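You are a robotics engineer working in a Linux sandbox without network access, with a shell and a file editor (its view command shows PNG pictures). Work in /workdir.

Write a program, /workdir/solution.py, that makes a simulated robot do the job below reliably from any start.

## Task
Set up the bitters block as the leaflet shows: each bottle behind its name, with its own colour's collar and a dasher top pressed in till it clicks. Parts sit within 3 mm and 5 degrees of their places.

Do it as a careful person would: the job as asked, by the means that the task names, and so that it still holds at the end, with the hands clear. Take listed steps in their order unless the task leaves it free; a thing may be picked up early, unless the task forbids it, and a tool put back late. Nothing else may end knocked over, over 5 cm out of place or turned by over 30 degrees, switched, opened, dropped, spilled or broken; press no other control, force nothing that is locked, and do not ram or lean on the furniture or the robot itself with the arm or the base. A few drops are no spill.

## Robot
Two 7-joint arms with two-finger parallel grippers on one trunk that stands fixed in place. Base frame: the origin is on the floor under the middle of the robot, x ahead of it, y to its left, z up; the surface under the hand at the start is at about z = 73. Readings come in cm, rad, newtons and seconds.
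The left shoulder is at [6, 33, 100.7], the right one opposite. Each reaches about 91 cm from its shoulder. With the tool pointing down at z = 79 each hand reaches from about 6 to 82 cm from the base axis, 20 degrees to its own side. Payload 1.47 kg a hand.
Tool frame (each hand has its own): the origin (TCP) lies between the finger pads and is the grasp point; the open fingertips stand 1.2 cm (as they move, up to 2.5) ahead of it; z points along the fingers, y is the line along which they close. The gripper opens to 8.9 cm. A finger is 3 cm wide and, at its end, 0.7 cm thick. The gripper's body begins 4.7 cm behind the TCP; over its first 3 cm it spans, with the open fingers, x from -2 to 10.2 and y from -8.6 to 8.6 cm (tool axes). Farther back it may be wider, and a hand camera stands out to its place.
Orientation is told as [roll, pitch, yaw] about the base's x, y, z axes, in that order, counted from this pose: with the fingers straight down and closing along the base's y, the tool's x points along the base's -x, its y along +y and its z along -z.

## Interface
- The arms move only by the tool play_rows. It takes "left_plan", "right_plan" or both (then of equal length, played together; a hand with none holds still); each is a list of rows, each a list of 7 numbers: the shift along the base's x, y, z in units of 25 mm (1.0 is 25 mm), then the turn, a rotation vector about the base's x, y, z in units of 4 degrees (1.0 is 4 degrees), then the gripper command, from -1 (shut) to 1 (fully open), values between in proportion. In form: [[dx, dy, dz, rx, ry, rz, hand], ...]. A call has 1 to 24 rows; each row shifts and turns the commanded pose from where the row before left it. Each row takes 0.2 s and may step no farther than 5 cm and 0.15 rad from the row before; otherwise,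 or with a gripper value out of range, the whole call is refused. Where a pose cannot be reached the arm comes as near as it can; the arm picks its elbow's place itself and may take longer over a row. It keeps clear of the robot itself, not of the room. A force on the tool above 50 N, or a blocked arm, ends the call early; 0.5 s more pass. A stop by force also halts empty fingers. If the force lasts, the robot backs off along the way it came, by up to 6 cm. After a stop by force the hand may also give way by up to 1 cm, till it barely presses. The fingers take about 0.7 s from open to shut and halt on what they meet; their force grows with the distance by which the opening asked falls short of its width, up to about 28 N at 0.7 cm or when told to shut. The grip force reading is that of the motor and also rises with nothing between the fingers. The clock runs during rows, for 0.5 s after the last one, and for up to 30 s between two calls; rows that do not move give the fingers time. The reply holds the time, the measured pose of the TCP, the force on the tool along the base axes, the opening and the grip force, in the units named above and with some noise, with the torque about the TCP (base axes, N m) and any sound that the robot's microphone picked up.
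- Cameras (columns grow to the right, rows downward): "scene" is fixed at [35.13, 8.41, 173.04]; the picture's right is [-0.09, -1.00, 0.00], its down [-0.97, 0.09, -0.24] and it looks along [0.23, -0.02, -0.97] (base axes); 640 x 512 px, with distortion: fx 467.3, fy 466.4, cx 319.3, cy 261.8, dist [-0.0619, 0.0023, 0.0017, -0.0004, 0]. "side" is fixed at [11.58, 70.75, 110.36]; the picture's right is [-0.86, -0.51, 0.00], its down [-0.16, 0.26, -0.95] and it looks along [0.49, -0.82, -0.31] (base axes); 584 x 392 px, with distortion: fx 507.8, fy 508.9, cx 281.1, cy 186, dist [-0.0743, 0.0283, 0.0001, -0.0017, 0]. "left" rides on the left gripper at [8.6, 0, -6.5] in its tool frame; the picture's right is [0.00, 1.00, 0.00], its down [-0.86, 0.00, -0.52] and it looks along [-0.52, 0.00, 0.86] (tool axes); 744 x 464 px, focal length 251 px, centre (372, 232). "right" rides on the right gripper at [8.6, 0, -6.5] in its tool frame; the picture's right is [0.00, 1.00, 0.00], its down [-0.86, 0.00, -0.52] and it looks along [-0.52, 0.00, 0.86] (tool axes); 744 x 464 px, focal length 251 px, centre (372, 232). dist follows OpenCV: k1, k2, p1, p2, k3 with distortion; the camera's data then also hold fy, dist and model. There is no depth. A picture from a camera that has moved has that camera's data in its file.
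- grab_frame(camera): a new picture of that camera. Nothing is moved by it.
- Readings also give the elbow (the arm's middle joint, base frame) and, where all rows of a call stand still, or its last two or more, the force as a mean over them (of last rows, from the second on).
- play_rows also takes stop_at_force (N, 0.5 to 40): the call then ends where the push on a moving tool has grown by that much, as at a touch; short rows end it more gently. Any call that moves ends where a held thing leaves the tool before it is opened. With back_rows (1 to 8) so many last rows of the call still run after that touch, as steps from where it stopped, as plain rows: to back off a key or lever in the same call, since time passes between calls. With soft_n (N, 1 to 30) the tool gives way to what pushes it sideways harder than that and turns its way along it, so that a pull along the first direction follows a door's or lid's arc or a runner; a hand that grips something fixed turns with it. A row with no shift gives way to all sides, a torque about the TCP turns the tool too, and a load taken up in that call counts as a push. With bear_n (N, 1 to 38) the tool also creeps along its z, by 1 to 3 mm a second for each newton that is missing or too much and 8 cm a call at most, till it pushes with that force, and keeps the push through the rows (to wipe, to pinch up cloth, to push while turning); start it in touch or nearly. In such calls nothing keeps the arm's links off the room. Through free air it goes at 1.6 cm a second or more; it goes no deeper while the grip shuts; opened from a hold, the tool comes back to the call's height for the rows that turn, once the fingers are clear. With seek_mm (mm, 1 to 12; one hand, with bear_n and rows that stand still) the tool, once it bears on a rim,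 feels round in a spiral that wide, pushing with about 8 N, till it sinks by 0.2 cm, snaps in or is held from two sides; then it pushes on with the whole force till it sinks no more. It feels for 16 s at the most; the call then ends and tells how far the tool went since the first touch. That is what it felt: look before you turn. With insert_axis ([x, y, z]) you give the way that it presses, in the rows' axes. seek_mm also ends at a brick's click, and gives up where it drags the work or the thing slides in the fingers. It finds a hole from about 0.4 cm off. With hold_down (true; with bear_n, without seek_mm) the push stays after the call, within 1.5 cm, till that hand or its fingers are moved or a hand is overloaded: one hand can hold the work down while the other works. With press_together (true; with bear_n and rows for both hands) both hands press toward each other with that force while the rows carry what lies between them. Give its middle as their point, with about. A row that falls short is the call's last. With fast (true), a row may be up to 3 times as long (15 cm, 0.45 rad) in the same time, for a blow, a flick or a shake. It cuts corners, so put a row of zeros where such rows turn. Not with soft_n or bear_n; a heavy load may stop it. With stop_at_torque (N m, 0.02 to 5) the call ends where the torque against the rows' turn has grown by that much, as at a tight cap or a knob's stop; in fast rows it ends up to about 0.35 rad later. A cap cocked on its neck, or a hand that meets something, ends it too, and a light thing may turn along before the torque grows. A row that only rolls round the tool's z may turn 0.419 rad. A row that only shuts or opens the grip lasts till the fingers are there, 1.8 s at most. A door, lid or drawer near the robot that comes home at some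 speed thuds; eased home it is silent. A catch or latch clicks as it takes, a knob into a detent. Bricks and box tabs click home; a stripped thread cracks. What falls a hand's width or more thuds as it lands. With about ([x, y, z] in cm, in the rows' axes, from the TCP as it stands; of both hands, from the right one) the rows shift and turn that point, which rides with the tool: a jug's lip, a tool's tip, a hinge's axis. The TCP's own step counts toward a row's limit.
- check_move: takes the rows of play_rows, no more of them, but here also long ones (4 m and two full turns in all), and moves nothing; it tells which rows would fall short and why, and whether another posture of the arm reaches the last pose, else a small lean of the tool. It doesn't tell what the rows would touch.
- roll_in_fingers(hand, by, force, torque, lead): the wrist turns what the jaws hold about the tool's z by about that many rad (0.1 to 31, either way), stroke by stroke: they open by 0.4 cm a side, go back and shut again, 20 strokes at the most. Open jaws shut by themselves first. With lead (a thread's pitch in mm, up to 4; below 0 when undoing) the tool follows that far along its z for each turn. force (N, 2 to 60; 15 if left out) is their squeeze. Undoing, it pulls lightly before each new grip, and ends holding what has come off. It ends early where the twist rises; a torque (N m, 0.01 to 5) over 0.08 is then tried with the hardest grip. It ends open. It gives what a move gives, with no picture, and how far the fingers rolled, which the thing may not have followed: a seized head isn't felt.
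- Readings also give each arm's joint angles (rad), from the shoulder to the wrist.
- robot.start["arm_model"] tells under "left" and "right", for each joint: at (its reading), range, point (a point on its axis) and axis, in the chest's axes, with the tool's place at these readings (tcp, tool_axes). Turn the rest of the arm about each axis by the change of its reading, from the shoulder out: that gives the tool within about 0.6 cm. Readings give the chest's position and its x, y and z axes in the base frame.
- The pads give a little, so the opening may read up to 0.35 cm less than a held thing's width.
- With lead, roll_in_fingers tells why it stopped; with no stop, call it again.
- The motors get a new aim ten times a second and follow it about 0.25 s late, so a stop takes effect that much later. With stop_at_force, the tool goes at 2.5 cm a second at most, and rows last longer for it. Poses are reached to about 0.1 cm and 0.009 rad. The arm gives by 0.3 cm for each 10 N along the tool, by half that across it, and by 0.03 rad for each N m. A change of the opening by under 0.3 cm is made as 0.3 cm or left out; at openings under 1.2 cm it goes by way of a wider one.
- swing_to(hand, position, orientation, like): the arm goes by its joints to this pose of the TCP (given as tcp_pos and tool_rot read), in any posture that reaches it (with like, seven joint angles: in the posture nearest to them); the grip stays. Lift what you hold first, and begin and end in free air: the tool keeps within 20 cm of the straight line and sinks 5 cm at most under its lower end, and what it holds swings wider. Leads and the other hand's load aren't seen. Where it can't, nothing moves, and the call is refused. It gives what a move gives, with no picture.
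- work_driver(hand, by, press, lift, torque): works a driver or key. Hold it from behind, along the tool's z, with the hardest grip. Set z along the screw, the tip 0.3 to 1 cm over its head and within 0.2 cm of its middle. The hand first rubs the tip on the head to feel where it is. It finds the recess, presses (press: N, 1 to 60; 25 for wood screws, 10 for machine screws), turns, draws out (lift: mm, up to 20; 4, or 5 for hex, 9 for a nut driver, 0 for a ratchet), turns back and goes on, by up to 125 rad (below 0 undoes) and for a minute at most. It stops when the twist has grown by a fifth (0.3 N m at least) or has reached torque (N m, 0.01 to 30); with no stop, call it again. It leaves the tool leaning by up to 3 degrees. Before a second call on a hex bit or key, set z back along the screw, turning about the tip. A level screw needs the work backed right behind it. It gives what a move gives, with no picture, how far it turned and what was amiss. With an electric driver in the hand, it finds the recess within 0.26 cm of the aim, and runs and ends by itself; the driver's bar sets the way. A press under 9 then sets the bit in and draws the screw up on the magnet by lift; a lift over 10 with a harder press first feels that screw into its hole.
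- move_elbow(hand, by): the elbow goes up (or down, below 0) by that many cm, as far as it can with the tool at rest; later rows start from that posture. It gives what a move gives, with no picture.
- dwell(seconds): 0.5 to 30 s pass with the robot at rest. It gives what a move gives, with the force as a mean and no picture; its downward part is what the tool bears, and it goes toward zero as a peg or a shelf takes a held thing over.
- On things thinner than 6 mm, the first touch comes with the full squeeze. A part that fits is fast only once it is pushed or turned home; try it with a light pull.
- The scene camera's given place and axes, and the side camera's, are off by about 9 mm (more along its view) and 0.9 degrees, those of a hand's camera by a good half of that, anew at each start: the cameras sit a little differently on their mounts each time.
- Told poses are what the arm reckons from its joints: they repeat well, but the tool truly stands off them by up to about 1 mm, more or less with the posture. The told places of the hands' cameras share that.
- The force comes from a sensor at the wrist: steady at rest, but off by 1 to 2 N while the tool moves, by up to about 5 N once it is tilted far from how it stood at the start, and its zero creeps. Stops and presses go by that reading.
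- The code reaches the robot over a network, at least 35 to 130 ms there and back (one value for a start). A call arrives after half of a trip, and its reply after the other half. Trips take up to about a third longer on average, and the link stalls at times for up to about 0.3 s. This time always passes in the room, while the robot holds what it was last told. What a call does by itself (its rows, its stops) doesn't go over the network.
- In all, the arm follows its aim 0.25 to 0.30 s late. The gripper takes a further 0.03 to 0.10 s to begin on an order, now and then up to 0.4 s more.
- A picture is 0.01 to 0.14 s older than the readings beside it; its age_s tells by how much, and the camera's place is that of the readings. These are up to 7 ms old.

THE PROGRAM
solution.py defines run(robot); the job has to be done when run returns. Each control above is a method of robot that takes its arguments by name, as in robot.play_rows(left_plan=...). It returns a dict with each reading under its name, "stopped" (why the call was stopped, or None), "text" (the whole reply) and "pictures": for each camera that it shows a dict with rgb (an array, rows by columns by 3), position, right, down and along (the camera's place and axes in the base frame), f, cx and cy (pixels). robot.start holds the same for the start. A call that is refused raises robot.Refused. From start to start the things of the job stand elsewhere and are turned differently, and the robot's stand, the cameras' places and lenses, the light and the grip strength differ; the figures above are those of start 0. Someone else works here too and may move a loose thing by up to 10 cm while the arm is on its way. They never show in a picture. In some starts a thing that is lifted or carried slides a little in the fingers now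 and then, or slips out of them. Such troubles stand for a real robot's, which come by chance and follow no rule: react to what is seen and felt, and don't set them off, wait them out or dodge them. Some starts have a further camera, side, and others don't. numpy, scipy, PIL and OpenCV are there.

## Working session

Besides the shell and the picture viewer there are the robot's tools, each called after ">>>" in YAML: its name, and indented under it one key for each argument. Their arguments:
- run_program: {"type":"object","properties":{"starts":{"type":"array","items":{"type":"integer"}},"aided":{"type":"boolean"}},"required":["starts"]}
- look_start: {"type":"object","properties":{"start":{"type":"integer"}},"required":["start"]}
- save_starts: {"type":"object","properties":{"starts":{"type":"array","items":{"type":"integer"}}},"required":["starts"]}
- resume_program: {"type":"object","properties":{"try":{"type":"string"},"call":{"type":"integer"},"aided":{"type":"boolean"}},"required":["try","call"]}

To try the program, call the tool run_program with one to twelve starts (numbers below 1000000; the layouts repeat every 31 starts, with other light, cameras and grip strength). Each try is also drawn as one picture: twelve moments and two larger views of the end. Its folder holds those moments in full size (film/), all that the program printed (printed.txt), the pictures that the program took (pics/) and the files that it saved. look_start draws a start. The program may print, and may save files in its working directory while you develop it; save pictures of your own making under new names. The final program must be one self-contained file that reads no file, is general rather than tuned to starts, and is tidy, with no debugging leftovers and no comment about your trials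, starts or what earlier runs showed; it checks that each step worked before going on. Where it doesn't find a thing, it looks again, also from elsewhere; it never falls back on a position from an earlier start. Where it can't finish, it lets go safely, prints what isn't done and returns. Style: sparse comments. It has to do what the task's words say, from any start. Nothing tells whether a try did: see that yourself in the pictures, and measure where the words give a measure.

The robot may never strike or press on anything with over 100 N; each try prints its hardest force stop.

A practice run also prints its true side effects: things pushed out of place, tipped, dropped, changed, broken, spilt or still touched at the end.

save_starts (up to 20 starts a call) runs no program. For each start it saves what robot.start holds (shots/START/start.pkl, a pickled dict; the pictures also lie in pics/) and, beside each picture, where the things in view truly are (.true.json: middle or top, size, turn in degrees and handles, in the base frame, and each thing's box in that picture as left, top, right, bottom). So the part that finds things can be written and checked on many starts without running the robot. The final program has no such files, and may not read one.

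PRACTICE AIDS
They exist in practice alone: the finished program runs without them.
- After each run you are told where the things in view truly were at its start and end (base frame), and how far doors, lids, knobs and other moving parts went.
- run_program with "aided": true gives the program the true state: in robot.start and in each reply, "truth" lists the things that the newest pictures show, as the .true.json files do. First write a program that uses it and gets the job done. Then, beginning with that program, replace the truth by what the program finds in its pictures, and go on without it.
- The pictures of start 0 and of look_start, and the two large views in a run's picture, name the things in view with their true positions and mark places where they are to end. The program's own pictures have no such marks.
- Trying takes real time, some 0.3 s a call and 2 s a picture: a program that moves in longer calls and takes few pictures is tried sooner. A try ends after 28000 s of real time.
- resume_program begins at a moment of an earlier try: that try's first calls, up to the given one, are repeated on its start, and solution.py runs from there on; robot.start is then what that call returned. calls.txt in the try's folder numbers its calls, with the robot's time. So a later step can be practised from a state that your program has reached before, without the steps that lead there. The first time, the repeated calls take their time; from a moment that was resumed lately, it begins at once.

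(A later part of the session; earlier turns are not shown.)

```bash
cd /workdir && cat dev/p2_motion.py
```

```text
# ---------------------------------------------------------------- arms

class Pose(NamedTuple):
    """The fingers point down and, by lean, toward heading. The camera is on the heading's side."""
    pos: np.ndarray
    heading: float
    lean: float

    @property
    def R(self):
        return turned(self.heading, -self.lean) @ np.diag([1., -1, -1])

    def moved(self, by):
        return self._replace(pos=self.pos + by)

    def level(self, z):
        return self._replace(pos=np.r_[self.pos[:2], z])

    def toward(self, other, share):
        return Pose(*(a + (b - a) * share for a, b in zip(self, other)))

    def span(self, other, length, angle):
        """How many steps of that length and angle lie between the two."""
        turn = np.hypot(other.heading - self.heading, other.lean - self.lean)
        return max(np.linalg.norm(other.pos - self.pos) / length, turn / angle)


def unit(v):
    return v / (np.linalg.norm(v) + 1e-9)


def cheapest(options):
    return min(options, key=lambda option: option[0])


def angle(a, b, axis):
    """From a to b about the axis, in rad."""
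    return np.arctan2(np.cross(a, b) @ axis, a @ b)


def hand_spheres(opening):
    """Spheres (x, y, z, radius) that cover the hand; the first twelve are the fingers' ends."""
    tip, y = finger_tip(opening), opening / 2
    ends = [(x, s * (y + .35), tip - back, .5) for s in (1, -1) for x in (-1.15, 0, 1.15) for back in (.4, 1.5)]
    rest = [(x, s * (y + out), tip - back, r) for s in (1, -1) for x in (-.8, .8)
            for out, back, r in ((.7, 3, 1), (1.5, 4.5, 1.3), (2.4, 6, 1.7), (2.2, 8.5, 2))]
    body = [(0, -2.5, -7, 2.8), (0, 2.5, -7, 2.8), (0, -1.5, -11, 4.4), (0, 1.5, -11, 4.4), (0, 0, -16, 5),
            (0, 0, -21, 5.5), (0, 0, -25, 6), (8.8, 0, -7, 3), (6, 0, -10, 2)]
    return np.array(ends + rest + body)


def grasp(thing, hold, heading, slant):
    """The pose for a grip in which the fingers stand at that slant to the thing's axis."""
    if thing.lies:
        heading += (thing.azimuth - heading + 90) % 180 - 90
    tilt = np.degrees(np.arctan2(thing.R[:, 2] @ ahead(heading), thing.R[2, 2]))
    across, _, axis = turned(heading, tilt).T
    side, tip = np.sign(slant), finger_tip(hold.width)
    behind = side * np.interp(abs(slant), (0, 22, 35, 55, 90), (1.5, .45, .3, -.2, -1))
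    pose = Pose(thing.pos + hold.lowest * axis - behind * across, heading, slant - tilt)
    pose = pose.moved(-pose.R @ (-1.5 * side, 0, tip))
    lowest = (pose.pos + [(x, 0, tip) for x in (-1.5, 1.5)] @ pose.R.T)[:, 2].min()
    return pose.moved(UP * max(TABLE + .2 - lowest, 0))


class Hand:
    def __init__(self, job, name):
        self.job, self.robot, self.name = job, job.robot, name
        self.side = 1 if name == 'left' else -1
        self.shoulder = np.add(job.robot.start['arm_model'][name]['point'][0], job.robot.start['chest position'])
        self.heading, self.lean, self.opening = -180. * self.side, 0., 8.9
        self.mount, self.gain = np.zeros(6), None
        self.home, self.parked = Pose(np.array([48, 42 * self.side, 102.]), 0, 12), False
        self.held = self.plan = self.in_hand = None
        self.clicked = False

    def reading(self, key):
        return self.job.readings[f'{self.name}_{key}']

    @property
    def pos(self):
        return np.array(self.reading('tcp_pos'))

    @property
    def R(self):
        return Rotation.from_euler('xyz', self.reading('tool_rot')).as_matrix() @ np.diag([-1., 1, -1])

    @property
    def pose(self):
        return Pose(self.pos, self.heading, self.lean)

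    @property
    def force(self):
        return np.array(self.reading('contact_force'))

    def bearing(self, pos):
        return np.degrees(np.arctan2(*(pos - self.shoulder)[1::-1]))

    def posture(self, pose):
        """The arm with its elbow straight up: a cost that grows near its stretch, its stops and a straight wrist,
        its joint angles, and spheres that cover the forearm."""
        x, _, z = pose.R.T
        offset = unit(ahead(self.bearing(pose.pos)) - z * (z @ ahead(self.bearing(pose.pos))))
        for _ in range(8):
            wrist = pose.pos - 24.7 * z - 7.6 * offset
            reach, line = np.linalg.norm(wrist - self.shoulder), unit(wrist - self.shoulder)
            above = unit(UP - line * line[2])
            rise = np.arccos(np.clip((reach ** 2 + 29.8 ** 2 - 35.1 ** 2) / (2 * reach * 29.8), -1, 1))
            upper = np.cos(rise) * line + np.sin(rise) * above
            elbow, hinge = self.shoulder + 29.8 * upper, np.cross(line, above)
            forearm = rot(-.222 * hinge) @ unit(wrist - elbow)
            offset = unit(offset + unit(forearm - z * (z @ forearm)))
        upper, wrist_hinge = rot(.176 * hinge) @ upper, unit(np.cross(z, forearm))
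        bend, roll, twist = angle(z, forearm, wrist_hinge), angle(wrist_hinge, hinge, forearm), angle(x, offset, z)
        joints = [-self.side * np.radians(self.bearing(wrist)), angle(upper, UP, hinge), 0, angle(forearm, upper, hinge) % (2 * np.pi),
                  self.side * roll, bend, self.side * twist]
        if not 22 < reach < 64.4 or bend < .15 or abs(roll) > 2 or abs(twist) > 2.9:
            return np.inf, joints, None
        cost = (max(reach - 59, 0) / 3) ** 2 + (max(.55 - bend, 0) / .2) ** 2 + (max(abs(roll) - .9, 0) / .5) ** 2 \
            + (max(abs(twist) - 1.5, 0) / .8) ** 2
        return cost, joints, np.c_[np.linspace(wrist, elbow, 5), np.full(5, 6.5)]

    def rows(self, poses):
        rows, pos, R = [], self.pos, self.R
        for pose in poses:
            turn = Rotation.from_matrix(pose.R @ R.T).as_rotvec(degrees=True)
            rows.append([*((pose.pos - pos) / 2.5), *(turn / 4), self.opening / 4.45 - 1])
            pos, R = pose.pos, pose.R
        return rows

    def play(self, rows, **options):
        """Tells why the arm stopped early, if it did."""
        for k in range(0, len(rows), 24):
            try:
                reply = self.robot.play_rows(**{f'{self.name}_plan': np.array(rows[k:k + 24]).tolist()}, **options)
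            except self.robot.Refused as refusal:
                raise Trouble(f'the {self.name} arm refused a move: {refusal}')
            self.note(reply)
            if reply['stopped'] or 'out of reach' in reply['text']:
                return reply['stopped'] or 'out of reach'

    def note(self, reply):
        self.job.readings = reply
        self.clicked |= any(word in str(reply.get('heard')) for word in ('snap', 'click'))
        x, y, _ = self.R.T
        self.heading += (np.degrees(np.arctan2(y[0], -y[1])) - self.heading + 180) % 360 - 180
        self.lean = np.degrees(np.arctan2(x[2], x @ ahead(self.heading)))
        if self.held:
            self.held.pos, self.held.R = self.pos + self.R @ self.in_hand.pos, self.R @ self.in_hand.R

    def move(self, *way):
        """Through free air, easing in and out, and slower with a load."""
        way = [self.pose, *way]
        spans = np.cumsum([0] + [a.span(b, 1.6 if self.held else 3.1, 5.3) + 1e-6 for a, b in zip(way, way[1:])])
        share = np.linspace(0, 1, int(spans[-1] + 2.8))[1:]
        columns = np.transpose([(*p.pos, p.heading, p.lean) for p in way])
        table = np.transpose([np.interp(share ** 2 * (3 - 2 * share) * spans[-1], spans, c) for c in columns])
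        for k in range(0, len(table), 24):
            stopped = self.play(self.rows([Pose(row[:3], *row[3:]) for row in table[k:k + 24]]))
            if self.held:
                self.check_hold()
            if stopped:
                raise Trouble(f'the {self.name} arm did not get where it should ({stopped})')

    def ways(self, goal, vias, count):
        """Ways to the goal over one of the points, some with a change of lean that spares the wrist, and their costs."""
        for via, lean in product(vias, (0, -20, -10, 10)):
            before, after = (np.linalg.norm((via - pos)[:2]) + 1 for pos in (self.pos, goal.pos))
            middle = self.pose.toward(goal, before / (before + after))
            middle = Pose(np.r_[via[:2], middle.pos[2]], middle.heading, middle.lean + lean)
            way = [a.toward(b, s) for a, b in ((self.pose, middle), (middle, goal)) for s in np.linspace(0, 1, count)]
            yield 12 * np.mean([min(self.posture(p)[0], 50) for p in way]) + 4 * bool(lean) + (before + after) / 8, way

    def travel(self, goal):
        self.move(*cheapest(self.ways(goal, [(self.pos + goal.pos) / 2], 7))[1])
        self.mend_posture(goal)

    def mend_posture(self, pose):
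        """Straight moves let the elbow wander, till the shoulder meets its stop."""
        cost, joints, _ = self.posture(pose)
        if cost < np.inf and np.abs(np.subtract(joints, self.reading('joint angles'))).max() > .45:
            turn = Rotation.from_matrix(pose.R @ np.diag([-1, 1, -1])).as_euler('xyz')
            with suppress(self.robot.Refused):
                self.note(self.robot.swing_to(hand=self.name, position=pose.pos.tolist(), orientation=turn.tolist(),
                                              like=[float(q) for q in joints]))

    def park(self):
        if not self.parked:
            self.travel(self.home)
            self.parked = True

    def shift(self, by, step=1., **options):
        """Shift the commanded pose; tells whether the move was stopped."""
        n = int(np.linalg.norm(by) / step) + 1
        return bool(self.play([[*(by / n / 2.5), 0, 0, 0, self.opening / 4.45 - 1]] * n, **options))

    def align(self, goal, point=np.zeros(3)):
        """Bring a point of the tool frame right over the goal."""
        for _ in range(3):
            error = (goal - self.pos - self.R @ point) * (1, 1, 0)
            if np.linalg.norm(error) < .06:
                return
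            self.shift(.9 * error)

    def bear(self, force, axis=-UP, **options):
        self.play([[0] * 6 + [self.opening / 4.45 - 1]] * 8, bear_n=force, insert_axis=axis.tolist(), **options)

    def grip(self, opening):
        self.opening = opening
        self.shift(np.zeros(3))

    def take(self, thing):
        self.held, self.in_hand = thing, thing.at((thing.pos - self.pos) @ self.R, self.R.T @ thing.R)

    def holds(self):
        return self.held is not None and abs(self.reading('width') - self.plan.hold.width) < .45

    def check_hold(self):
        if not self.holds():
            raise Trouble(f'the {self.held} is not in the fingers')

    @property
    def slant(self):
        axis = self.in_hand.R[:, 2]
        return np.degrees(np.arctan2(axis[0], -axis[2]))

    def carrying(self, pos, tilt, heading):
        """The pose that has the held thing at pos, with that tilt."""
        pose = Pose(pos, heading, self.slant - np.sign(self.slant) * tilt)
        return pose.moved(-pose.R @ self.in_hand.pos)

    def view(self, picture):
        view = View(picture, self.mount, self.reading('width'), self.gain)
        self.gain = view.gain
        return view

    def look(self):
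        view = self.view(self.robot.grab_frame(camera=self.name)['pictures'][self.name])
        view.shade(self.job.known())
        return view
```

```bash
cd /workdir && sed -n 1,290p dev/p3_job.py
```

```text
# ---------------------------------------------------------------- the job

SURE, PLAIN = .38, .15
SURVEY = [((50, 24, 101), -110, 15), ((54, 12, 100), -35, 25), ((54, 0, 95), -80, 25), ((54, 2, 95), 40, 18),
          ((60, 25, 98), 20, 25)]
SLANTS = (14, 20, 26, 32, 38, 44, 50)
SHOULDERS = Hold(1.4, 3.7, CAP)


class Seat(NamedTuple):
    """Where a thing goes: a point of its base (or of the bench), so far under the rim, and its tilt there."""
    base: Thing
    point: tuple
    depth: float = 0
    tilt: float = 0

    @property
    def pos(self):
        return self.base.world(self.point) if self.base else np.array(self.point)

    def headings(self, slant):
        return np.add((-15, 0, 15), 180 * (slant < 0)) if self.tilt else range(-180, 180, 15)

    def holding(self, thing):
        """A copy of the thing, standing in this seat."""
        other = thing.at(self.pos, np.eye(3))
        other.base = self.base
        return other


class Plan(NamedTuple):
    cost: float = np.inf
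    hand: Hand = None
    hold: Hold = None
    heading: float = 0
    slant: float = 0
    seat: Seat = None


def around(thing):
    """As far as the thing may have been moved."""
    return np.add(thing.pos[[0, 0, 1, 1]], (-16, 16, -16, 16))


class Job:
    def __init__(self, robot):
        self.robot, self.readings = robot, robot.start
        self.hands = [Hand(self, 'left'), Hand(self, 'right')]
        self.block, self.rack, self.leaflet = Block(), Rack(), Leaflet()
        self.bottles, self.collars, self.tops = ([kind(c) for c in COLOURS] for kind in (Bottle, Collar, Top))
        self.parts = self.bottles + self.collars + self.tops
        self.done, self.setbacks, self.mistakes = set(), [], []

    def known(self):
        return [t for t in (self.block, self.rack, *self.parts) if t.found]

    def resting(self):
        return [t for t in self.known() if all(t is not h.held for h in self.hands)]

    def obstacles(self, but=None):
        return [t for t in (*self.resting(), self.leaflet) if t is not but]

    def ceiling(self):
        return max([TABLE + MOUTH] + [t.corners()[:, 2].max() for t in self.resting()])

    def seat(self, thing):
        bottle = self.bottles[COLOURS.index(thing.colour)]
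        if thing is bottle:
            return Seat(self.block, (0, self.block.holes[thing.colour], HOLE_FLOOR), BLOCK_TOP - HOLE_FLOOR)
        depth = CORK if thing in self.tops else MOUTH - LEDGE
        return Seat(bottle, (0, 0, MOUTH - depth), depth)

    def is_seated(self, thing):
        seat = thing.found and thing.base and self.seat(thing)
        return bool(seat) and thing.base is seat.base and np.linalg.norm(thing.pos - seat.pos) < 1

    def is_free(self, pos, R, thing):
        """Whether the thing has room at these places."""
        core = pos[..., None, :] + np.outer((.2, .6, 1), R[:, 2] * thing.middle)
        return np.min([t.distance(core) for t in self.obstacles(thing)], (0, -1)) > .3

    def free_seats(self, thing):
        """The empty seats that would take the thing."""
        seats = [Seat(self.rack, (0, y, RACK_FLOOR), RACK_TOP - RACK_FLOOR) for y in SOCKETS if thing in self.tops]
        seats.sort(key=lambda s: -s.pos[1])
        if self.block.found and (thing in self.bottles or all(map(self.is_seated, self.bottles))):
            seats += [self.seat(t) for t in self.parts if type(t) is type(thing)]
        others = [t for t in self.resting() if type(t) is type(thing) and t is not thing]
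        return [s for s in seats if s.base.found and all(np.linalg.norm(t.pos - s.pos) > 1.5 for t in others)]

    # ------------------------------------------------------------ finding

    def guesses(self, thing, views, area, thorough):
        """Groups of poses to try, the likeliest group first."""
        if thing.found:
            yield [self.seat(thing).holding(thing) if self.is_seated(thing) else thing]
            if thing.base:
                return
        if thing not in self.parts:
            turns, step = (range(-60, 61, 3), .4) if thing is self.block else (range(-90, 90, 5), .8)
            central = sorted(views, key=lambda v: abs(v.tool_pos[1]))[:3]
            yield candidates(central, thing, 0, TABLE, turns, area, 3, thing, step=step)
            return
        yield from ([seat.holding(thing)] for seat in self.free_seats(thing))
        loose = Seat(None, (0, 0, 0)).holding(thing)

        def likely(tilt, height):
            return candidates(views, loose, tilt, height, range(0, 360, 15) if tilt else [0], area, 4, thing,
                              lambda pos, R: self.is_free(pos, R, thing))
        for level in TABLE + np.array([0, 1.7, BLOCK_TOP] if thorough else [0]):
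            if thing not in self.tops:
                yield likely(0, level)
            if thorough:
                yield [guess for tilt, height in thing.lying for guess in likely(tilt, level + height)]

    def fits(self, thing, guess, views, expected):
        """The guess fitted to the views, as it stands and also free to tilt, and how sure each is (above 0 will do)."""
        if guess.base and guess.base is not self.rack:
            freedoms = [(SEATED, thing.lookalike)]
        elif thing in self.parts:
            freedoms = [(TURNING if guess.lies else ON_TABLE, SURE), (LOOSE, SURE + .12)]
        else:
            freedoms = [(TURNING, SURE)]
        for sigma, needed in freedoms:
            fitted, quality = fit(views, guess, sigma, thing)
            if thing in self.parts and not expected:
                quality *= min(max(v.pixels(fitted.corners(), thing)[1].mean() for v in views) / .7, 1)
                quality *= bool(guess.base or self.is_free(fitted.pos, fitted.R, thing))
                quality -= .1 * sum(t is thing and np.linalg.norm(fitted.pos - pos) < 1.5 for t, pos in self.mistakes)
            if fitted.corners()[:, 2].min() > TABLE - .6:
                yield quality - needed + (.08 if expected else -PLAIN * thing.found), fitted

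    def sighting(self, thing, views, area=BENCH, thorough=True):
        """How sure the views make of the thing's likeliest pose, and a copy of it at that pose."""
        best = (-1, None)
        for k, guesses in enumerate(self.guesses(thing, views, area, thorough)):
            fits = [f for guess in guesses for f in self.fits(thing, guess, views, thing.found and k == 0)]
            best = max([best, *fits], key=lambda f: f[0])
            if best[0] > (.08 if thing.found else PLAIN):
                break
        return best

    def update(self, thing, fitted):
        """Take over a fitted pose; what stands in the thing goes with it."""
        for other in self.known():
            if other.base is thing:
                self.update(other, other.at(fitted.world((other.pos - thing.pos) @ thing.R), other.R))
        thing.pos, thing.R, thing.base, thing.found = fitted.pos, fitted.R, fitted.base, True

    def adopt(self, thing, fitted, views):
        self.update(thing, fitted)
        for view in views:
            view.shade(self.known())
        if thing is self.block and len(thing.holes) < 4:
            self.name_holes(views)
            self.leaflet.stand_behind(thing)

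    def locate(self, thing, views, area=BENCH, thorough=True):
        sureness, fitted = self.sighting(thing, views, area, thorough)
        if sureness > 0:
            self.adopt(thing, fitted, views)
        return sureness > 0

    def name_holes(self, views):
        def shown(colour, y):
            strip = self.block.world([(-3.3, y + d, BLOCK_TOP) for d in np.linspace(-1.5, 1.5, 7)])
            return sum((v.map(colour)[pixel] * seen).sum() for v in views for pixel, seen in [v.pixels(strip, self.block)])
        order = linear_sum_assignment([[shown(c, y) for c in COLOURS] for y in HOLES], maximize=True)[1]
        self.block.name_holes([COLOURS[k] for k in order])

    def survey(self, hand):
        """Look over the bench, and find how this hand's camera sits."""
        self.make_way(hand)
        views = []
        for pos, heading, lean in SURVEY:
            with suppress(Trouble):
                hand.travel(Pose(np.multiply(pos, (1., hand.side, 1)), heading * hand.side, lean))
            views.append(hand.look())
        views.append(hand.view(self.robot.start['pictures'][hand.name]))
        marks = (self.block, self.rack, *self.bottles, *self.collars)
        calibrate_roughly(views)
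        for view in views:
            view.shade(self.known())
        seen = [s for sureness, s in (self.sighting(t, views, thorough=False) for t in marks) if sureness > -.05]
        for view in views:
            view.shade(seen)
        calibrate(views, seen, (6, 4, 3, 2, 2))
        for view in views:
            view.shade(self.known())
        for thing in (*marks, *self.tops):
            self.locate(thing, views, thorough=False)

    def lookouts(self, thing):
        """Hands and poses for a search: round where the thing was last, then all over the bench."""
        last = thing.pos[:2] if thing.pos.any() else np.array([55., 0])
        spots = sorted(product((40, 56, 72), (-42, -21, 0, 21, 42)), key=lambda s: np.linalg.norm(s - last))
        free = sorted((h for h in self.hands if not h.held), key=lambda h: h.parked * 15 - h.side * last[1])
        for hand in free:
            own = [last + (-3, 7), last + (-3, -7), last + (6, 0)] + [s for s in spots if s[1] * hand.side >= 0]
            for spot, turn in zip(own, cycle((-40, 40))):
                heading = hand.bearing(np.r_[spot, 0]) + turn
                pose = Pose(np.r_[spot, max(self.ceiling() + 5, 93)] - 5 * ahead(heading), heading, 22)
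                if self.rate(hand, pose, None, None, 6) < 12:
                    yield hand, pose

    def search(self, thing):
        thing.found, views, best = False, [], (0, None)
        for hand, pose in self.lookouts(thing):
            self.make_way(hand)
            hand.opening = 8.9
            hand.travel(pose)
            views.append(hand.look())
            self.notice_changes(views[-1])
            if len(views) > 1:
                best = max(best, self.sighting(thing, views[-3:]), key=lambda f: f[0])
            if best[0] > PLAIN - .02 * max(len(views) - 3, 0):
                if best[1]:
                    return self.adopt(thing, best[1], views[-3:])
        self.mistakes.clear()
        raise Lost(f'the {thing} is nowhere to be seen')

    def notice_changes(self, view):
        """Tells whether a loose thing in plain view has been moved."""
        changed = False
        for thing in self.resting():
            near = np.linalg.norm(thing.pos - view.pos) < 34
            if near and not thing.base and view.pixels(thing.corners(), thing)[1].mean() > .8:
                sureness, fitted = self.sighting(thing, [view], around(thing))
                if sureness > 0 and fitted.moved_from(thing):
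                    self.adopt(thing, fitted, [view])
                    changed = True
        return changed

    def has_moved(self, thing, view):
        """Find the thing, and what it stands in, again in a fresh view."""
        before, chain = copy.copy(thing), [thing]
        while chain[0].base:
            chain.insert(0, chain[0].base)
        missed = [t for t in chain if not self.locate(t, [view], around(t))]
        if thing in missed:
            self.mistakes.append((missed[0], missed[0].pos))
            missed[0].found = False
            raise Trouble(f'the {missed[0]} is no longer where it was')
        return thing.moved_from(before)

    def see_in_hand(self, hand, view):
        """Find how the held thing sits in the fingers. It may have slid down; more than that has to be plain to see."""
        thing, best = hand.held.at(hand.held.pos, hand.held.R), -.1
        pivot = thing.world([0, 0, hand.plan.hold.lowest + .8])
        for sigma, axes, swings in (((0, 0, .3, 0, 0, 0), np.eye(3), [0]), ((.3, .08, .3, .015, .01, 0), hand.R, [0]),
                                    ((.3, .08, .3, .015, .08, 0), hand.R, [0, .15, -.15])):
            fits = []
            for R, slide in product([rot(hand.R[:, 1] * swing) for swing in swings], (0, .35, .7)):
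                start = thing.at(pivot + R @ (thing.pos - pivot) - UP * slide, R @ thing.R)
                fitted, quality = fit([view], start, sigma, hand.held, axes)
                fits.append((quality - slide / 15, fitted))
            quality, fitted = max(fits, key=lambda f: f[0])
            if quality > best + .3:
                hand.held.pos, hand.held.R = fitted.pos, fitted.R
            best = max(best, quality)
        hand.take(hand.held)

    # ------------------------------------------------------------ planning

    def rate(self, hand, pose, thing, base, opening):
        """A cost for coming down to this pose, from the posture and from how near the arm gets to other things."""
        cost, _, arm = hand.posture(pose)
        if arm is None or pose.pos[1] * hand.side < -27:
            return np.inf
        spheres = hand_spheres(opening)
        points = np.vstack([pose.pos + spheres[:, :3] @ pose.R.T, arm[:, :3]])
        radii = np.r_[spheres[:, 3], arm[:, 3]]
        gaps = [(points[:, 2] - radii - TABLE + 1)[12:]]
        gaps += [(t.distance(points) - radii)[12 * (t is base):] for t in self.obstacles(thing)]
        gap = np.concatenate(gaps).min()
        cost += hand.posture(pose.level(max(pose.pos[2], 93)))[0]
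        cost += sum(12 * np.exp(-pose.span(other, 1.5, 20) ** 2) for other in self.setbacks)
        return cost + (max(1.2 - gap, 0) / .4) ** 2 if gap > -.2 else np.inf

    def best_pose(self, hand, poses, thing, base, opening):
        """The cheapest of the poses, which may be given in any number of turns."""
        rated = []
        for pose in poses:
            off = (pose.heading - hand.bearing(pose.pos) + 180) % 360 - 180
            pose = pose._replace(heading=hand.bearing(pose.pos) + off)
            rated.append((self.rate(hand, pose, thing, base, opening) + (off / 120) ** 2, pose))
        return cheapest(rated)
```

```bash
cd /workdir && sed -n 291,560p dev/p3_job.py
```

```text
    def grips(self, thing, holds, slants):
        """The ways to come at the thing, each at its best heading."""
        options = [(range(-135, 136, 15), slant) for slant in slants]
        if thing.lies:
            options = [([thing.azimuth + turn], lean + side * thing.tilt)
                       for turn, side in ((0, 1), (180, -1)) for lean in range(-30, 46, 5)]
        for hand, hold, (headings, slant) in product(self.hands, holds, options):
            if abs(slant) > 12:
                poses = [grasp(thing, hold, h, slant) for h in headings]
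                cost, pose = self.best_pose(hand, poses, thing, thing.base, hold.opening)
                if cost < 40:
                    strain = (pose.lean / 25 if thing.lies else (slant - 24) / 15) ** 2
                    yield Plan(cost + strain + .5 * hand.parked, hand, hold, pose.heading, slant)

    def plan(self, thing, seat):
        """The best grip for bringing the thing to the seat."""
        plans = [Plan()]
        for plan in self.grips(thing, thing.holds if seat.tilt else thing.holds[:1], SLANTS):
            if plan.slant > 0 or not seat.base:
                poses = [grasp(thing.at(seat.pos, turned(h, np.sign(plan.slant) * seat.tilt)), plan.hold, h, plan.slant)
                         for h in seat.headings(plan.slant)]
                cost = self.best_pose(plan.hand, poses, thing, seat.base, plan.hold.opening)[0]
                plans.append(plan._replace(cost=plan.cost + cost, seat=seat))
        return cheapest(plans)

    def resting_places(self, thing):
        """Free places that both hands reach: one to stand in, one to lie in."""
        spots = np.array([(x, y, TABLE + .5) for x in range(40, 60) for y in range(-18, 19)], float)
        room = np.min([t.distance(spots) for t in self.obstacles(thing)], 0)
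        x, y, _ = spots[np.argmax(np.minimum(room, 8) - .1 * np.linalg.norm(spots[:, :2] - (52, 0), axis=1))]
        tilt, height = thing.lying[0]
        standing = [Seat(None, (x, y, TABLE))]
        if thing in self.tops:
            standing = sorted((s for s in self.free_seats(thing) if s.base is self.rack), key=lambda s: abs(s.pos[1]))[:1]
        return standing + [Seat(None, (x - thing.middle / 2, y, TABLE + height), 0, tilt)]

    def route(self, thing):
        """Straight to the thing's seat if that goes well, else by way of a place where it can be taken anew."""
        plans = [self.plan(thing, self.seat(thing))]
        for rest in self.resting_places(thing):
            worthwhile = thing.lies or not rest.tilt and np.linalg.norm(rest.pos - thing.pos) > 6
            if worthwhile and cheapest(plans).cost > 14:
                plan = self.plan(thing, rest)
                plans.append(plan._replace(cost=plan.cost + 10))
        return cheapest(plans)

    def clear_height(self, hand, pose):
        """The least height at which the hand and its load, in this pose, are well over everything."""
        load = hand.in_hand.corners()[::2]
        spheres = np.vstack([hand_spheres(hand.plan.hold.width), np.c_[load, np.zeros(len(load))]])
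        levels = np.arange(TABLE, TABLE + 31, .75)
        points = pose.level(0).pos + spheres[:, :3] @ pose.R.T + levels[:, None, None] * UP
        near = [t for t in self.obstacles() if t.distance(points[0]).min() < 12 or t is self.leaflet]
        gaps = np.min([points[..., 2] - TABLE - 2] + [t.distance(points) for t in near], 0) - spheres[:, 3]
        return levels[(gaps < 1.2).any(1)].max(initial=TABLE) + .75

    def low_way(self, hand, goal):
        """A way to the goal that has the load no higher than need be."""
        options = []
        vias = [(hand.pos + goal.pos) / 2] + [goal.pos + self.block.R[:, 0] * d for d in (-9, 8)]
        for cost, way in sorted(hand.ways(goal, vias, 12), key=lambda w: w[0])[:5]:
            z = maximum_filter1d([self.clear_height(hand, p) for p in way], 3)
            z[0], z[-1] = max(z[0], hand.pos[2]), max(z[-1], goal.pos[2])
            z = np.minimum(np.maximum.accumulate(z), np.maximum.accumulate(z[::-1])[::-1])
            way = [p.level(height) for p, height in zip(way, z)]
            options.append((cost + z.mean() + 50 * any(hand.posture(p)[0] == np.inf for p in way), way + [goal]))
        return cheapest(options)[1]

    # ------------------------------------------------------------ handling

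    def make_way(self, hand):
        for other in self.hands:
            if other is not hand and not other.parked:
                self.rise(other)
                other.park()
        hand.parked = False

    def rise(self, hand):
        """Straight up, till the fingers and their load are over everything."""
        height = self.ceiling() + 1.5 + max(3, np.linalg.norm(hand.in_hand.pos) if hand.held else 0)
        if hand.pos[2] < height - .5:
            hand.move(hand.pose.level(height))

    def approach(self, thing, plan):
        """Come right over the thing, looking twice. Returns the pose for the grip, or None if things have changed."""
        if plan.cost == np.inf:
            raise Lost(f'the {thing} is out of reach')
        hand = plan.hand
        self.make_way(hand)
        hand.opening = plan.hold.opening
        pose = grasp(thing, plan.hold, plan.heading, plan.slant)
        self.setbacks.append(pose)
        for go, height in ((hand.travel, max(self.ceiling() + 5, pose.pos[2] + 6)), (hand.move, pose.pos[2] + 3.5)):
            go(pose.level(height))
            view = hand.look()
            if self.has_moved(thing, view) | self.notice_changes(view):
                return self.rise(hand)
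            pose = grasp(thing, plan.hold, plan.heading, plan.slant)
        if thing.lies:
            hand.move(pose.level(hand.pos[2]))
        hand.align(pose.pos)
        return pose

    def pick(self, thing, plan):
        """Tells whether the thing was still there to be taken as planned."""
        hand, pose = plan.hand, self.approach(thing, plan)
        if not pose:
            self.setbacks.pop()
            return False
        hand.shift((pose.pos - hand.pos) * UP, .5, stop_at_force=4)
        if hand.pos[2] > pose.pos[2] + .8:
            raise Trouble(f'the fingers met something on their way down to the {thing}')
        hand.grip(0)
        middle = thing.world([0, 0, plan.hold.lowest])
        thing.pos, thing.base = thing.pos - hand.R[:, 1] * ((middle - hand.pos) @ hand.R[:, 1]), None
        hand.plan, hand.clicked = plan, False
        hand.take(thing)
        hand.check_hold()
        self.setbacks.pop()
        return True

    def carry(self, hand, seat):
        """Bring the held thing over the seat, by what the camera shows of the two."""
        thing = hand.held
        self.make_way(hand)
        for _ in range(4):
            poses = [hand.carrying(seat.pos, seat.tilt, h) for h in seat.headings(hand.slant)]
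            cost, goal = self.best_pose(hand, poses, thing, seat.base, hand.plan.hold.opening)
            if cost == np.inf:
                raise Trouble(f'the {thing} cannot be brought to its place as it is held')
            back = (seat.base in (self.rack, *self.bottles)) * (2 * UP - (3 + goal.lean / 25) * ahead(goal.heading))
            hand.move(*self.low_way(hand, goal.moved(UP * (seat.depth + 1.3) + back)))
            view = hand.look()
            self.see_in_hand(hand, view)
            if not seat.base or not self.has_moved(seat.base, view):
                hand.move(hand.carrying(seat.pos + UP * (seat.depth + 1), seat.tilt, goal.heading))
                hand.align(seat.pos, hand.in_hand.pos)
                return goal
        raise Trouble(f'the {seat.base} does not stay where it is')

    def lower(self, hand, seat):
        """Down till it touches; tells how far over the seat that is."""
        hand.shift(UP * (seat.pos[2] - hand.held.pos[2] - .7), .3, stop_at_force=6 if seat.base else 3)
        hand.check_hold()
        return hand.held.pos[2] - seat.pos[2]

    def place(self, hand, seat):
        thing, goal = hand.held, self.carry(hand, seat)
        gap, ways_in = self.lower(hand, seat), [{}, {'seek_mm': 4}]
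        while seat.base and gap > min(seat.depth / 2, 1):
            if not ways_in:
                self.setbacks.append(goal)
                raise Trouble(f'the {thing} did not go in')
            hand.bear(8, **ways_in.pop(0))
            gap = self.lower(hand, seat)
        hand.held, thing.base = None, seat.base
        thing.pos, thing.R = seat.pos, turned(thing.azimuth, seat.tilt)
        hand.grip(hand.plan.hold.opening)
        self.rise(hand)
        self.has_moved(thing, hand.look())
        thing.found = bool(ways_in) and abs(gap) < .45  # what did not go in cleanly gets a closer look

    def press(self, top):
        """Push on the cap, with the spout between the fingers; tells whether it has clicked."""
        plan = cheapest([Plan(), *self.grips(top, [SHOULDERS], SLANTS[1:5])])
        hand, pose = plan.hand, self.approach(top, plan)
        if not pose:
            return False
        hand.grip(SHOULDERS.width)
        if not hand.shift((pose.pos - hand.pos - .95) * UP, .3, stop_at_force=4):
            self.mistakes.append((top, top.pos))
            top.found = False
            raise Trouble(f'the {top} is not on its bottle')
        axis = unit(-UP - .15 * ahead(hand.bearing(hand.pos)))  # the arm gives outward under load
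        for force in (16, 27, 38, 46):
            if force < 40:
                hand.bear(force, axis)
            else:
                hand.shift(.7 * axis, .1)
            if any(h.clicked for h in self.hands):
                break
        hand.shift(axis * -max(hand.force[2], 0) / 11, .7)
        hand.grip(SHOULDERS.opening)
        self.rise(hand)
        return any(h.clicked for h in self.hands)

    def recover(self, put_down):
        """Get clear after a trouble. What is still held stays in the hand, unless it is to be put down."""
        for hand in self.hands:
            for rest in self.resting_places(hand.held) if put_down and hand.holds() else ():
                with suppress(Trouble):
                    if hand.holds() and (rest.tilt or hand.plan.hold is hand.held.holds[0]):
                        self.place(hand, rest)
            with suppress(Trouble):
                if hand.held and not hand.holds():
                    hand.held.found, hand.held = False, None
                    hand.grip(min(max(hand.plan.hold.opening, hand.reading('width') + 1), 8.9))
                if hand.held:
                    hand.shift(3.5 * UP)
                else:
                    self.rise(hand)

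    def attempt(self, thing):
        """Go on with the thing from where it is; tells whether it is in place now."""
        seat = self.seat(thing)
        for needed in (self.block, seat.base, thing.base, thing):
            if needed and not needed.found:
                self.search(needed)
        hand = next((h for h in self.hands if h.held), None)
        if hand:
            self.place(hand, hand.plan.seat)
        elif not self.is_seated(thing):
            plan = self.route(thing)
            if self.pick(thing, plan):
                self.place(plan.hand, plan.seat)
        return self.is_seated(thing) and (thing not in self.tops or self.press(thing))

    def install(self, thing):
        for hand in self.hands:
            hand.clicked = False
        for turn in range(12):
            try:
                if self.attempt(thing):
                    return self.done.add(thing)
            except Trouble as trouble:
                print(f'Trouble: {trouble}.')
                self.recover(put_down=turn % 3 == 2 or isinstance(trouble, Lost))
                if isinstance(trouble, Lost):
                    return

    def work(self):
        for hand in self.hands:
            self.survey(hand)
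        for thing in (self.block, self.rack, *self.parts):
            if not thing.found:
                with suppress(Lost if thing is not self.block else ()):
                    self.search(thing)
        for step in (self.bottles, self.collars, self.tops):
            for thing in step * 2:
                if thing not in self.done:
                    self.install(thing)
            if not self.done.issuperset(step):
                raise Trouble('a step is left unfinished')

    def finish(self):
        self.recover(put_down=True)
        for hand in self.hands:
            with suppress(Trouble):
                hand.park()


def run(robot):
    job = Job(robot)
    try:
        job.work()
    except Trouble as trouble:
        print(f'Giving up: {trouble}.')
    job.finish()
    left = [str(t) for t in job.parts if t not in job.done]
    print(f'Not done: {", ".join(left)}.' if left else 'The bitters block is set up.')
```

```bash
cd /workdir && cat dev/log.py dev/drops.py dev/shifts.py; cat tmp/sum.sh; cat tmp/replay.py; cat tmp/fp.py
```

```text
# ---- development logging
import time as _time
np.set_printoptions(precision=2, suppress=True, linewidth=220, legacy='1.25')
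_f = open('log.txt', 'w')
_S = {'truth': [], 'job': None, 'n': 0}
def log(*a):
    j = _S['job']
    print('%6.1f' % (j.readings['clock'] if j else 0), *a, file=_f, flush=True)
def _true(t):
    nm = {Block: 'bitters block', Rack: 'dasher drying rack', Bottle: f'{t.colour} dasher bottle', Collar: f'{t.colour} collar', Top: 'dasher top'}[type(t)]
    mid = t.world([0, 0, {Block: 2, Rack: 1, Bottle: 5.7, Collar: .65, Top: 2.1}[type(t)]])
    c = [x for x in _S['truth'] if x['name'] == nm]
    if not c: return ''
    x = min(c, key=lambda x: np.linalg.norm(mid - x['centre']))
    return 'err %s tilt %.0f/%s' % (mid - x['centre'], t.tilt, x['tilt'])
class _Robot:
    def __init__(s, r): s.r = r; s.start = r.start; s.Refused = r.Refused
    def __getattr__(s, k):
        def call(**kw):
            _S['n'] += 1
            try: out = getattr(s.r, k)(**kw)
            except s.Refused as e:
                log('REFUSED', k, e); raise
            if out.get('truth') is not None and out.get('pictures'): _S['truth'] = out['truth']
            if k == 'grab_frame': pass
            elif k == 'check_move': log('  #%d check' % _S['n'], out['text'][:300])
            else:
                h = kw.get('hand') or ('left' if 'left_plan' in kw else 'right')
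                extra = {a: str(b).replace('stopped in ', '').replace('the force on the tool changed by as much as was asked', 'touch').split(';')[0][:90] for a, b in out.items() if not a.startswith(('left_', 'right_', 'chest', 'stopped in', 'stops so')) and 'joints allow' not in a and a not in ('text', 'clock', 'pictures', 'truth') and b}
                log('  #%d %s' % (_S['n'], k[:4]), h[0], len(kw.get(h + '_plan', [])), {a: b for a, b in kw.items() if 'plan' not in a and k != 'swing_to'} or '', np.array(out[h + '_tcp_pos']), 'F', np.array(out[h + '_contact_force']), 'w', out[h + '_width'], 'j', np.round(out[h + '_joint angles'], 1), extra or '')
            return out
        return call
def _wrap(cls, name, before=None, after=None):
    f = getattr(cls, name)
    def g(*a, **k):
        if before: log(before(*a, **k))
        t0 = _time.time()
        try: r = f(*a, **k)
        except Trouble as e:
            log('TROUBLE', name, e); raise
        if after: log(after(r, *a, **k), '(%.1fs)' % (_time.time() - t0))
        return r
    setattr(cls, name, g)
_fit = fit
def fit(*a, **k):
    r = _fit(*a, **k); _S.setdefault('q', []).append(round(r[1], 2)); return r
def _q():
    q = _S.pop('q', []); return sorted(q)[::-1][:4], len(q)
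_wrap(Job, 'sighting', after=lambda r, s, t, *a, **k: f' sight {t} {r[0]:.2f} {r[1].pos if r[1] else None} {r[1] and r[1].base} q {_q()} {_true(r[1]) if r[1] else ""}')
_wrap(Job, 'low_way', after=lambda r, s, h, g: f' way z {[round(p.pos[2]) for p in r[::3]]} via {r[12].pos[:2]} lean {r[12].lean:.0f}')
_wrap(Job, 'see_in_hand', after=lambda r, s, h, v: f' in hand {h.in_hand.pos} axis {h.in_hand.R[:, 2]} q {_q()} {_true(h.held)}')
_wrap(Job, 'plan', after=lambda r, s, t, seat: f'PLAN {t} to {seat.base} tilt {seat.tilt}: {r.cost:.1f} {r.hand and r.hand.name} w {r.hold and r.hold.width} heading {r.heading:.0f} slant {r.slant:.0f}')
_wrap(Job, 'pick', after=lambda r, s, t, p: f' picked {r} {p.hand.in_hand.pos if r else ""}')
_wrap(Job, 'lower', after=lambda r, s, h, seat: f' lowered {r:.2f} {h.held.pos - seat.pos} heading {h.heading:.0f} lean {h.lean:.0f}')
_wrap(Job, 'press', after=lambda r, s, t: f' pressed {r}')
_wrap(Job, 'survey', after=lambda r, s, h: f'SURVEY {h.name} {h.mount[:3]} {np.degrees(h.mount[3:])}')
_wrap(Job, 'search', before=lambda s, t: f'SEARCH {t}')
_wrap(Job, 'attempt')
import pickle as _pk
_looks = open('looks.pkl', 'wb')
_look = Hand.look
def _l(h):
    v = _look(h); j = h.job; _S['k'] = _S.get('k', -1) + 1
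    things = [j.block, j.rack, *j.parts]
    def st(t): return (t.pos.copy(), t.R.copy(), t.found, things.index(t.base) if t.base else None)
    _pk.dump(dict(k=_S['k'], n=_S['n'], hand=h.name, mount=h.mount.copy(), gain=h.gain, readings={a: b for a, b in j.readings.items() if a not in ('pictures', 'truth', 'arm_model')},
                  things=[st(t) for t in things], holes=list(j.block.holes), held=things.index(h.held) if h.held else None, truth=_S['truth'], heading=h.heading, lean=h.lean), _looks); _looks.flush()
    log('  look k=%d' % _S['k']); return v
Hand.look = _l
_init = Job.__init__
def _i(s, r): _init(s, r); _S['job'] = s
Job.__init__ = _i
_run = run
def run(robot):
    try: _run(_Robot(robot))
    except Exception:
        import traceback; log(traceback.format_exc()); raise


# ---- development: let go of things on purpose, to exercise the recovery
_rng = None
_dropped = set()
_low = Job.low_way
_KINDS = (Bottle, Collar, Top)
def _drop_way(s, hand, goal):
    global _rng
    if _rng is None: _rng = np.random.default_rng(int(abs(s.robot.start['left_tcp_pos'][0] * 1000) + s.robot.start['pictures']['left']['rgb'][::50, ::50].sum()))
    way = _low(s, hand, goal); t = hand.held
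    if t not in _dropped and isinstance(t, _KINDS) and _rng.random() < .35:
        _dropped.add(t)
        k = 0 if _rng.random() < .5 else _rng.integers(1, len(way))
        hand.move(*way[:k + 1])
        v = (way[min(k + 2, len(way) - 1)].pos - way[k].pos) if k else UP * 0
        v = unit(v) * (1.2 if k else 0)
        hand.play([[*(v / 2.5), 0, 0, 0, (hand.plan.hold.width + .8) / 4.45 - 1]] * (2 if k else 1))
        log(f'DROP {t} k {k} from {t.pos}')
        hand.grip(0)
        raise Trouble('dropped on purpose')
    return way
Job.low_way = _drop_way


# ---- development: spoil what the program believes, as if someone had moved the thing
_rng2 = np.random.default_rng(); _shifted = set()
def _shift(s, t):
    while t.base: t = t.base
    for _ in range(50):
        d = ahead(_rng2.uniform(0, 360)) * _rng2.uniform(2, 10)
        new = t.at(t.pos + d, turned(_rng2.uniform(-15, 15)) @ t.R)
        if t not in s.parts or min(o.distance(new.corners()).min() for o in s.obstacles(t)) > 1.5:
            log(f'SHIFT {t} - {d}'); return s.update(t, new)
_route, _carry = Job.route, Job.carry
def _r(s, t):
    if t not in _shifted and _rng2.random() < .4: _shift(s, t)
    _shifted.add(t); return _route(s, t)
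def _c(s, h, seat):
    if seat.base and (h.held, 0) not in _shifted and _rng2.random() < .2: _shift(s, seat.base)
    _shifted.add((h.held, 0)); return _carry(s, h, seat)
Job.route, Job.carry = _r, _c
#!/bin/bash
for d in /workdir/runs/$1_start*; do echo -n "${d##*_start}: "; 
awk '/ lowered /{g=$3+0; if ((g>.45&&(g<1.95||g>2.3))||g<-.45) printf "gap%.1f@%d ", g, $1} /SEARCH/{printf "search-%s-%s ", $3, $4} /DROP/{printf "DROP-%s-%s ", $3,$4} /SHIFT/{printf "SHIFT-%s-%s ", $3,$4} /pressed False/{printf "pressF "} /picked False/{printf "pickF "} /REFUSED/{printf "REFUSED "} /Traceback/{printf "CRASH "} /bear_n.: 38/{printf "p38 "} END{print $1}' $d/log.txt; done
import sys; sys.path.insert(0,'/workdir/dev')
import sol; from sol import *; import pickle,glob,json,time
from common import start
np.set_printoptions(precision=2,suppress=True,linewidth=200,legacy='1.25')
class R: pass
_st=start(0)
def looks(run):
    d='/workdir/runs/'+run; L=[]
    with open(d+'/looks.pkl','rb') as f:
        while True:
            try: L.append(pickle.load(f))
            except EOFError: break
    F=[f for f in sorted(glob.glob(d+'/pics/*.png'),key=lambda f:int(f.split('/')[-1].split('_')[0])) if not f.split('/')[-1].startswith('000')]
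    for l,f in zip(L,F): l['file']=f; assert l['hand'] in f
    for h in ('left','right'):
        m=[l for l in L if l['hand']==h]
        for l in m: l['final_mount']=m[-1]['mount']
    return L
def picture(f):
    p=json.load(open(f[:-3]+'json')); p['rgb']=cv2.imread(f)[:,:,::-1]; return p
def state(l,final=True):
    r=R(); r.start=_st; j=Job(r); j.readings=l['readings']; T=[j.block,j.rack,*j.parts]
    for t,(p,Rm,fo,b) in zip(T,l['things']): t.pos,t.R,t.found,t.base=p,Rm,fo,(T[b] if b is not None else None)
    if len(l['holes'])==4: j.block.name_holes(l['holes'])
    h=j.hands[l['hand']=='right']; h.mount=l['final_mount' if final else 'mount'].copy(); h.gain=l['gain']; h.heading,h.lean=l['heading'],l['lean']
    if l['held'] is not None: h.take(T[l['held']])
    v=h.view(picture(l['file'])); v.shade(j.known())
    return j,h,v
def true(l,t):
    nm={Block:'bitters block',Rack:'dasher drying rack',Bottle:f'{t.colour} dasher bottle',Collar:f'{t.colour} collar',Top:'dasher top'}[type(t)]
    mid=t.world([0,0,{Block:2,Rack:1,Bottle:5.7,Collar:.65,Top:2.1}[type(t)]])
    c=[x for x in l['truth'] if x['name']==nm]
    if not c: return np.full(3,np.nan)
    x=min(c,key=lambda x:np.linalg.norm(mid-x['centre'])); return mid-x['centre']
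def draw(view,things,centre,half=60,Z=4,text='',owners=None,gain=1.4,dots=True):
    im=np.clip(view.img*gain,0,255).astype(np.uint8)[:,:,::-1]
    lo=np.round(view.project(np.array(centre,float))[0]-half)
    out=cv2.warpAffine(im,np.array([[Z,0,-lo[0]*Z],[0,Z,-lo[1]*Z]],float),(int(2*half*Z),)*2,flags=cv2.INTER_CUBIC)
    for th,ow in zip(things,owners or things):
        for part in th.parts:
            o=view.outline(th,part,ow)
            if o is None or not dots: continue
            off,cl=view.edges(o[0],o[1],part.look,2.5)
            for p,n,f,c in zip(o[0],o[1],off,cl):
                cv2.circle(out,tuple(np.int32((p-lo)*Z)),1,(255,255,0) if c>.5 and abs(f)<1 else (255,0,255),-1)
    out=np.ascontiguousarray(out[::-1,::-1]); cv2.putText(out,text,(4,16),0,.5,(0,255,255),1); return out
def grid(L,cols,f='/workdir/tmp/m0.png'):
    while len(L)%cols: L=L+[L[0]*0]
    cv2.imwrite(f,np.vstack([np.hstack(L[i:i+cols]) for i in range(0,len(L),cols)]))
from replay import *
from multiprocessing import Pool
def shares(t,f,V):
    out=[]
    for part in Top.whole:
        g=Thing(); g.pos,g.R,g.parts=f.pos,f.R,[part]
        o,c=(np.concatenate(a) for a in zip(*(equations(v,g,t,2)[:2] for v in V)))
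        out.append(np.mean(c*(abs(o)<1)) if len(o)>3 else np.nan)
    pr=[]
    for pts,look,w in Top.probes:
        s=[(v.map(look)[px]*seen).sum() for v in V for px,seen in [v.pixels(f.world(pts),t)]]; n=sum(v.pixels(f.world(pts),t)[1].sum() for v in V)
        pr.append(sum(s)/max(n,1))
    return out+pr
def one(run):
    res=[]; L=looks(run); log=open(f'../runs/{run}/log.txt').read().split('\n'); ks=[]; on=False
    for line in log:
        if 'SEARCH' in line: on='top' in line; cur=[]
        elif 'PLAN' in line or 'TROUBLE' in line: on=False
        elif on and 'look k=' in line:
            cur.append(int(line.split('=')[1]))
            if len(cur)>1: ks.append(cur[-3:])
    for kk in ks[:24]:
        j,h,v=state(L[kk[-1]]); j.leaflet.stand_behind(j.block); V=[state(L[k])[2] for k in kk]
        for v in V: v.shade(j.known())
        t=[t for t in j.tops if not t.found]
        if not t: continue
        t=t[0]; F=[f for gs in j.guesses(t,V,BENCH,True) for g in gs if g.lies for f in j.fits(t,g,V,False)]
        for su,f in sorted(F,key=lambda f:-f[0])[:6]:
            if su>-.06: res.append((run,kk[-1],su,np.linalg.norm(true(L[kk[-1]],f)),f.tilt,f.pos[2],*shares(t,f,V)))
    return res
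if __name__=='__main__':
    runs=[r.split('/')[-2] for r in sorted(glob.glob('../runs/017_*/looks.pkl'))]+['016_start0','016_start18','015_start0','015_start18']
    R=sum(Pool(2).map(one,runs),[]); pickle.dump(R,open('fp.pkl','wb'))
    A=np.array([r[2:] for r in R],float)
    for name,m in (('true',(A[:,1]<.45)&(A[:,0]>.05)),('false',A[:,1]>2.5)):
        print(name,m.sum()); 
        for i,n in zip((0,4,5,6,7,8,9,10),('sure','cap','cork','spout','p cork','p steel','n cork','n steel')): print('   ',n,np.nanpercentile(A[m,i],[0,10,50,90,100]))
        print('    min',np.nanpercentile(np.nanmin(A[m,4:7],1),[0,10,50,90,100]),'mean',np.nanpercentile(np.nanmean(A[m,4:7],1),[0,10,50,90,100]))
```

```bash
cd /workdir && tmp/sum.sh 017; for s in 1 6; do echo "== $s"; grep -n -E "DROP|SEARCH|TROUBLE|look k" runs/017_start$s/log.txt | awk '/DROP|SEARCH|TROUBLE/{print; getline; print}' | tail -22 | cut -c1-150; done
```

```text
1: DROP-green-bottle search-green-bottle gap-0.6@203 search-green-bottle DROP-red-top search-red-top DROP-green-top search-green-top DROP-blue-top search-blue-top search-blue-top pickF search-blue-top search-blue-top search-blue-top search-blue-top 1037.8
10: pickF DROP-orange-bottle search-orange-bottle DROP-green-bottle search-green-bottle DROP-orange-collar search-orange-collar DROP-green-collar search-green-collar DROP-green-top search-green-top gap0.5@607 search-green-top DROP-blue-top search-blue-top 735.7
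11: gap2.3@90 DROP-orange-bottle search-orange-bottle DROP-blue-bottle search-blue-bottle DROP-red-collar search-red-collar DROP-green-top search-green-top 580.7
2: DROP-orange-bottle gap3.9@130 gap3.8@133 gap3.6@152 gap2.6@160 DROP-green-bottle search-green-bottle DROP-blue-bottle search-blue-bottle DROP-red-collar search-red-collar DROP-orange-collar search-orange-collar gap2.8@380 gap2.8@383 gap2.8@402 gap2.7@438 gap2.7@442 search-green-collar DROP-orange-top search-orange-top DROP-green-top search-green-top 658.7
3: DROP-orange-bottle search-orange-bottle gap2.5@149 gap2.5@153 search-orange-bottle DROP-blue-bottle search-blue-bottle DROP-orange-collar search-orange-collar DROP-green-collar search-green-collar pickF pickF DROP-orange-top search-orange-top DROP-blue-top search-blue-top 682.9
4: DROP-red-bottle search-red-bottle DROP-orange-bottle search-orange-bottle DROP-green-bottle search-green-bottle search-red-bottle 386.7
6: search-green-bottle search-green-bottle DROP-orange-top search-orange-top DROP-green-top search-green-top pickF search-green-top DROP-blue-top search-blue-top 936.1
8: gap2.4@92 DROP-orange-bottle search-orange-bottle gap2.3@183 DROP-red-collar search-red-collar DROP-green-top search-green-top 539.9
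== 1
682: 607.8 SEARCH blue top
684: 611.8   look k=89
735: 704.4 TROUBLE pick the blue top is no longer where it was
736: 704.4 TROUBLE attempt the blue top is no longer where it was
737: 704.4 SEARCH blue top
739: 707.3   look k=102
781: 788.2 TROUBLE pick the blue top is no longer where it was
782: 788.2 TROUBLE attempt the blue top is no longer where it was
783: 788.2 SEARCH blue top
785: 793.5   look k=114
837: 887.2 TROUBLE pick the blue top is not in the fingers
838: 887.2 TROUBLE attempt the blue top is not in the fingers
841: 890.6 SEARCH blue top
843: 895.1   look k=127
875: 960.1 TROUBLE pick the blue top is no longer where it was
876: 960.1 TROUBLE attempt the blue top is no longer where it was
877: 960.1 SEARCH blue top
879: 965.7   look k=137
916:1037.8 TROUBLE pick the blue top is out of reach
917:1037.8 TROUBLE attempt the blue top is out of reach
921:1037.8 TROUBLE pick the blue top is out of reach
922:1037.8 TROUBLE attempt the blue top is out of reach
== 6
503: 462.3 DROP orange top k 4 from [48.35 -0.77 76.89]
505: 463.6 TROUBLE attempt dropped on purpose
508: 466.6 SEARCH orange top
510: 471.0   look k=65
557: 548.2 TROUBLE pick the orange top is out of reach
558: 548.2 TROUBLE attempt the orange top is out of reach
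580: 572.8 DROP green top k 0 from [44.2  -8.13 76.87]
582: 573.8 TROUBLE attempt dropped on purpose
585: 576.8 SEARCH green top
588: 582.9   look k=78
644: 681.5 TROUBLE pick the green top is no longer where it was
645: 681.5 TROUBLE attempt the green top is no longer where it was
646: 681.5 SEARCH green top
649: 688.3   look k=90
715: 806.9 TROUBLE pick the green top is out of reach
716: 806.9 TROUBLE attempt the green top is out of reach
735: 825.9 DROP blue top k 0 from [ 45.31 -12.77  76.84]
737: 827.2 TROUBLE attempt dropped on purpose
740: 830.1 SEARCH blue top
744: 840.5   look k=108
856: 936.1 TROUBLE pick the green top is out of reach
857: 936.1 TROUBLE attempt the green top is out of reach
```

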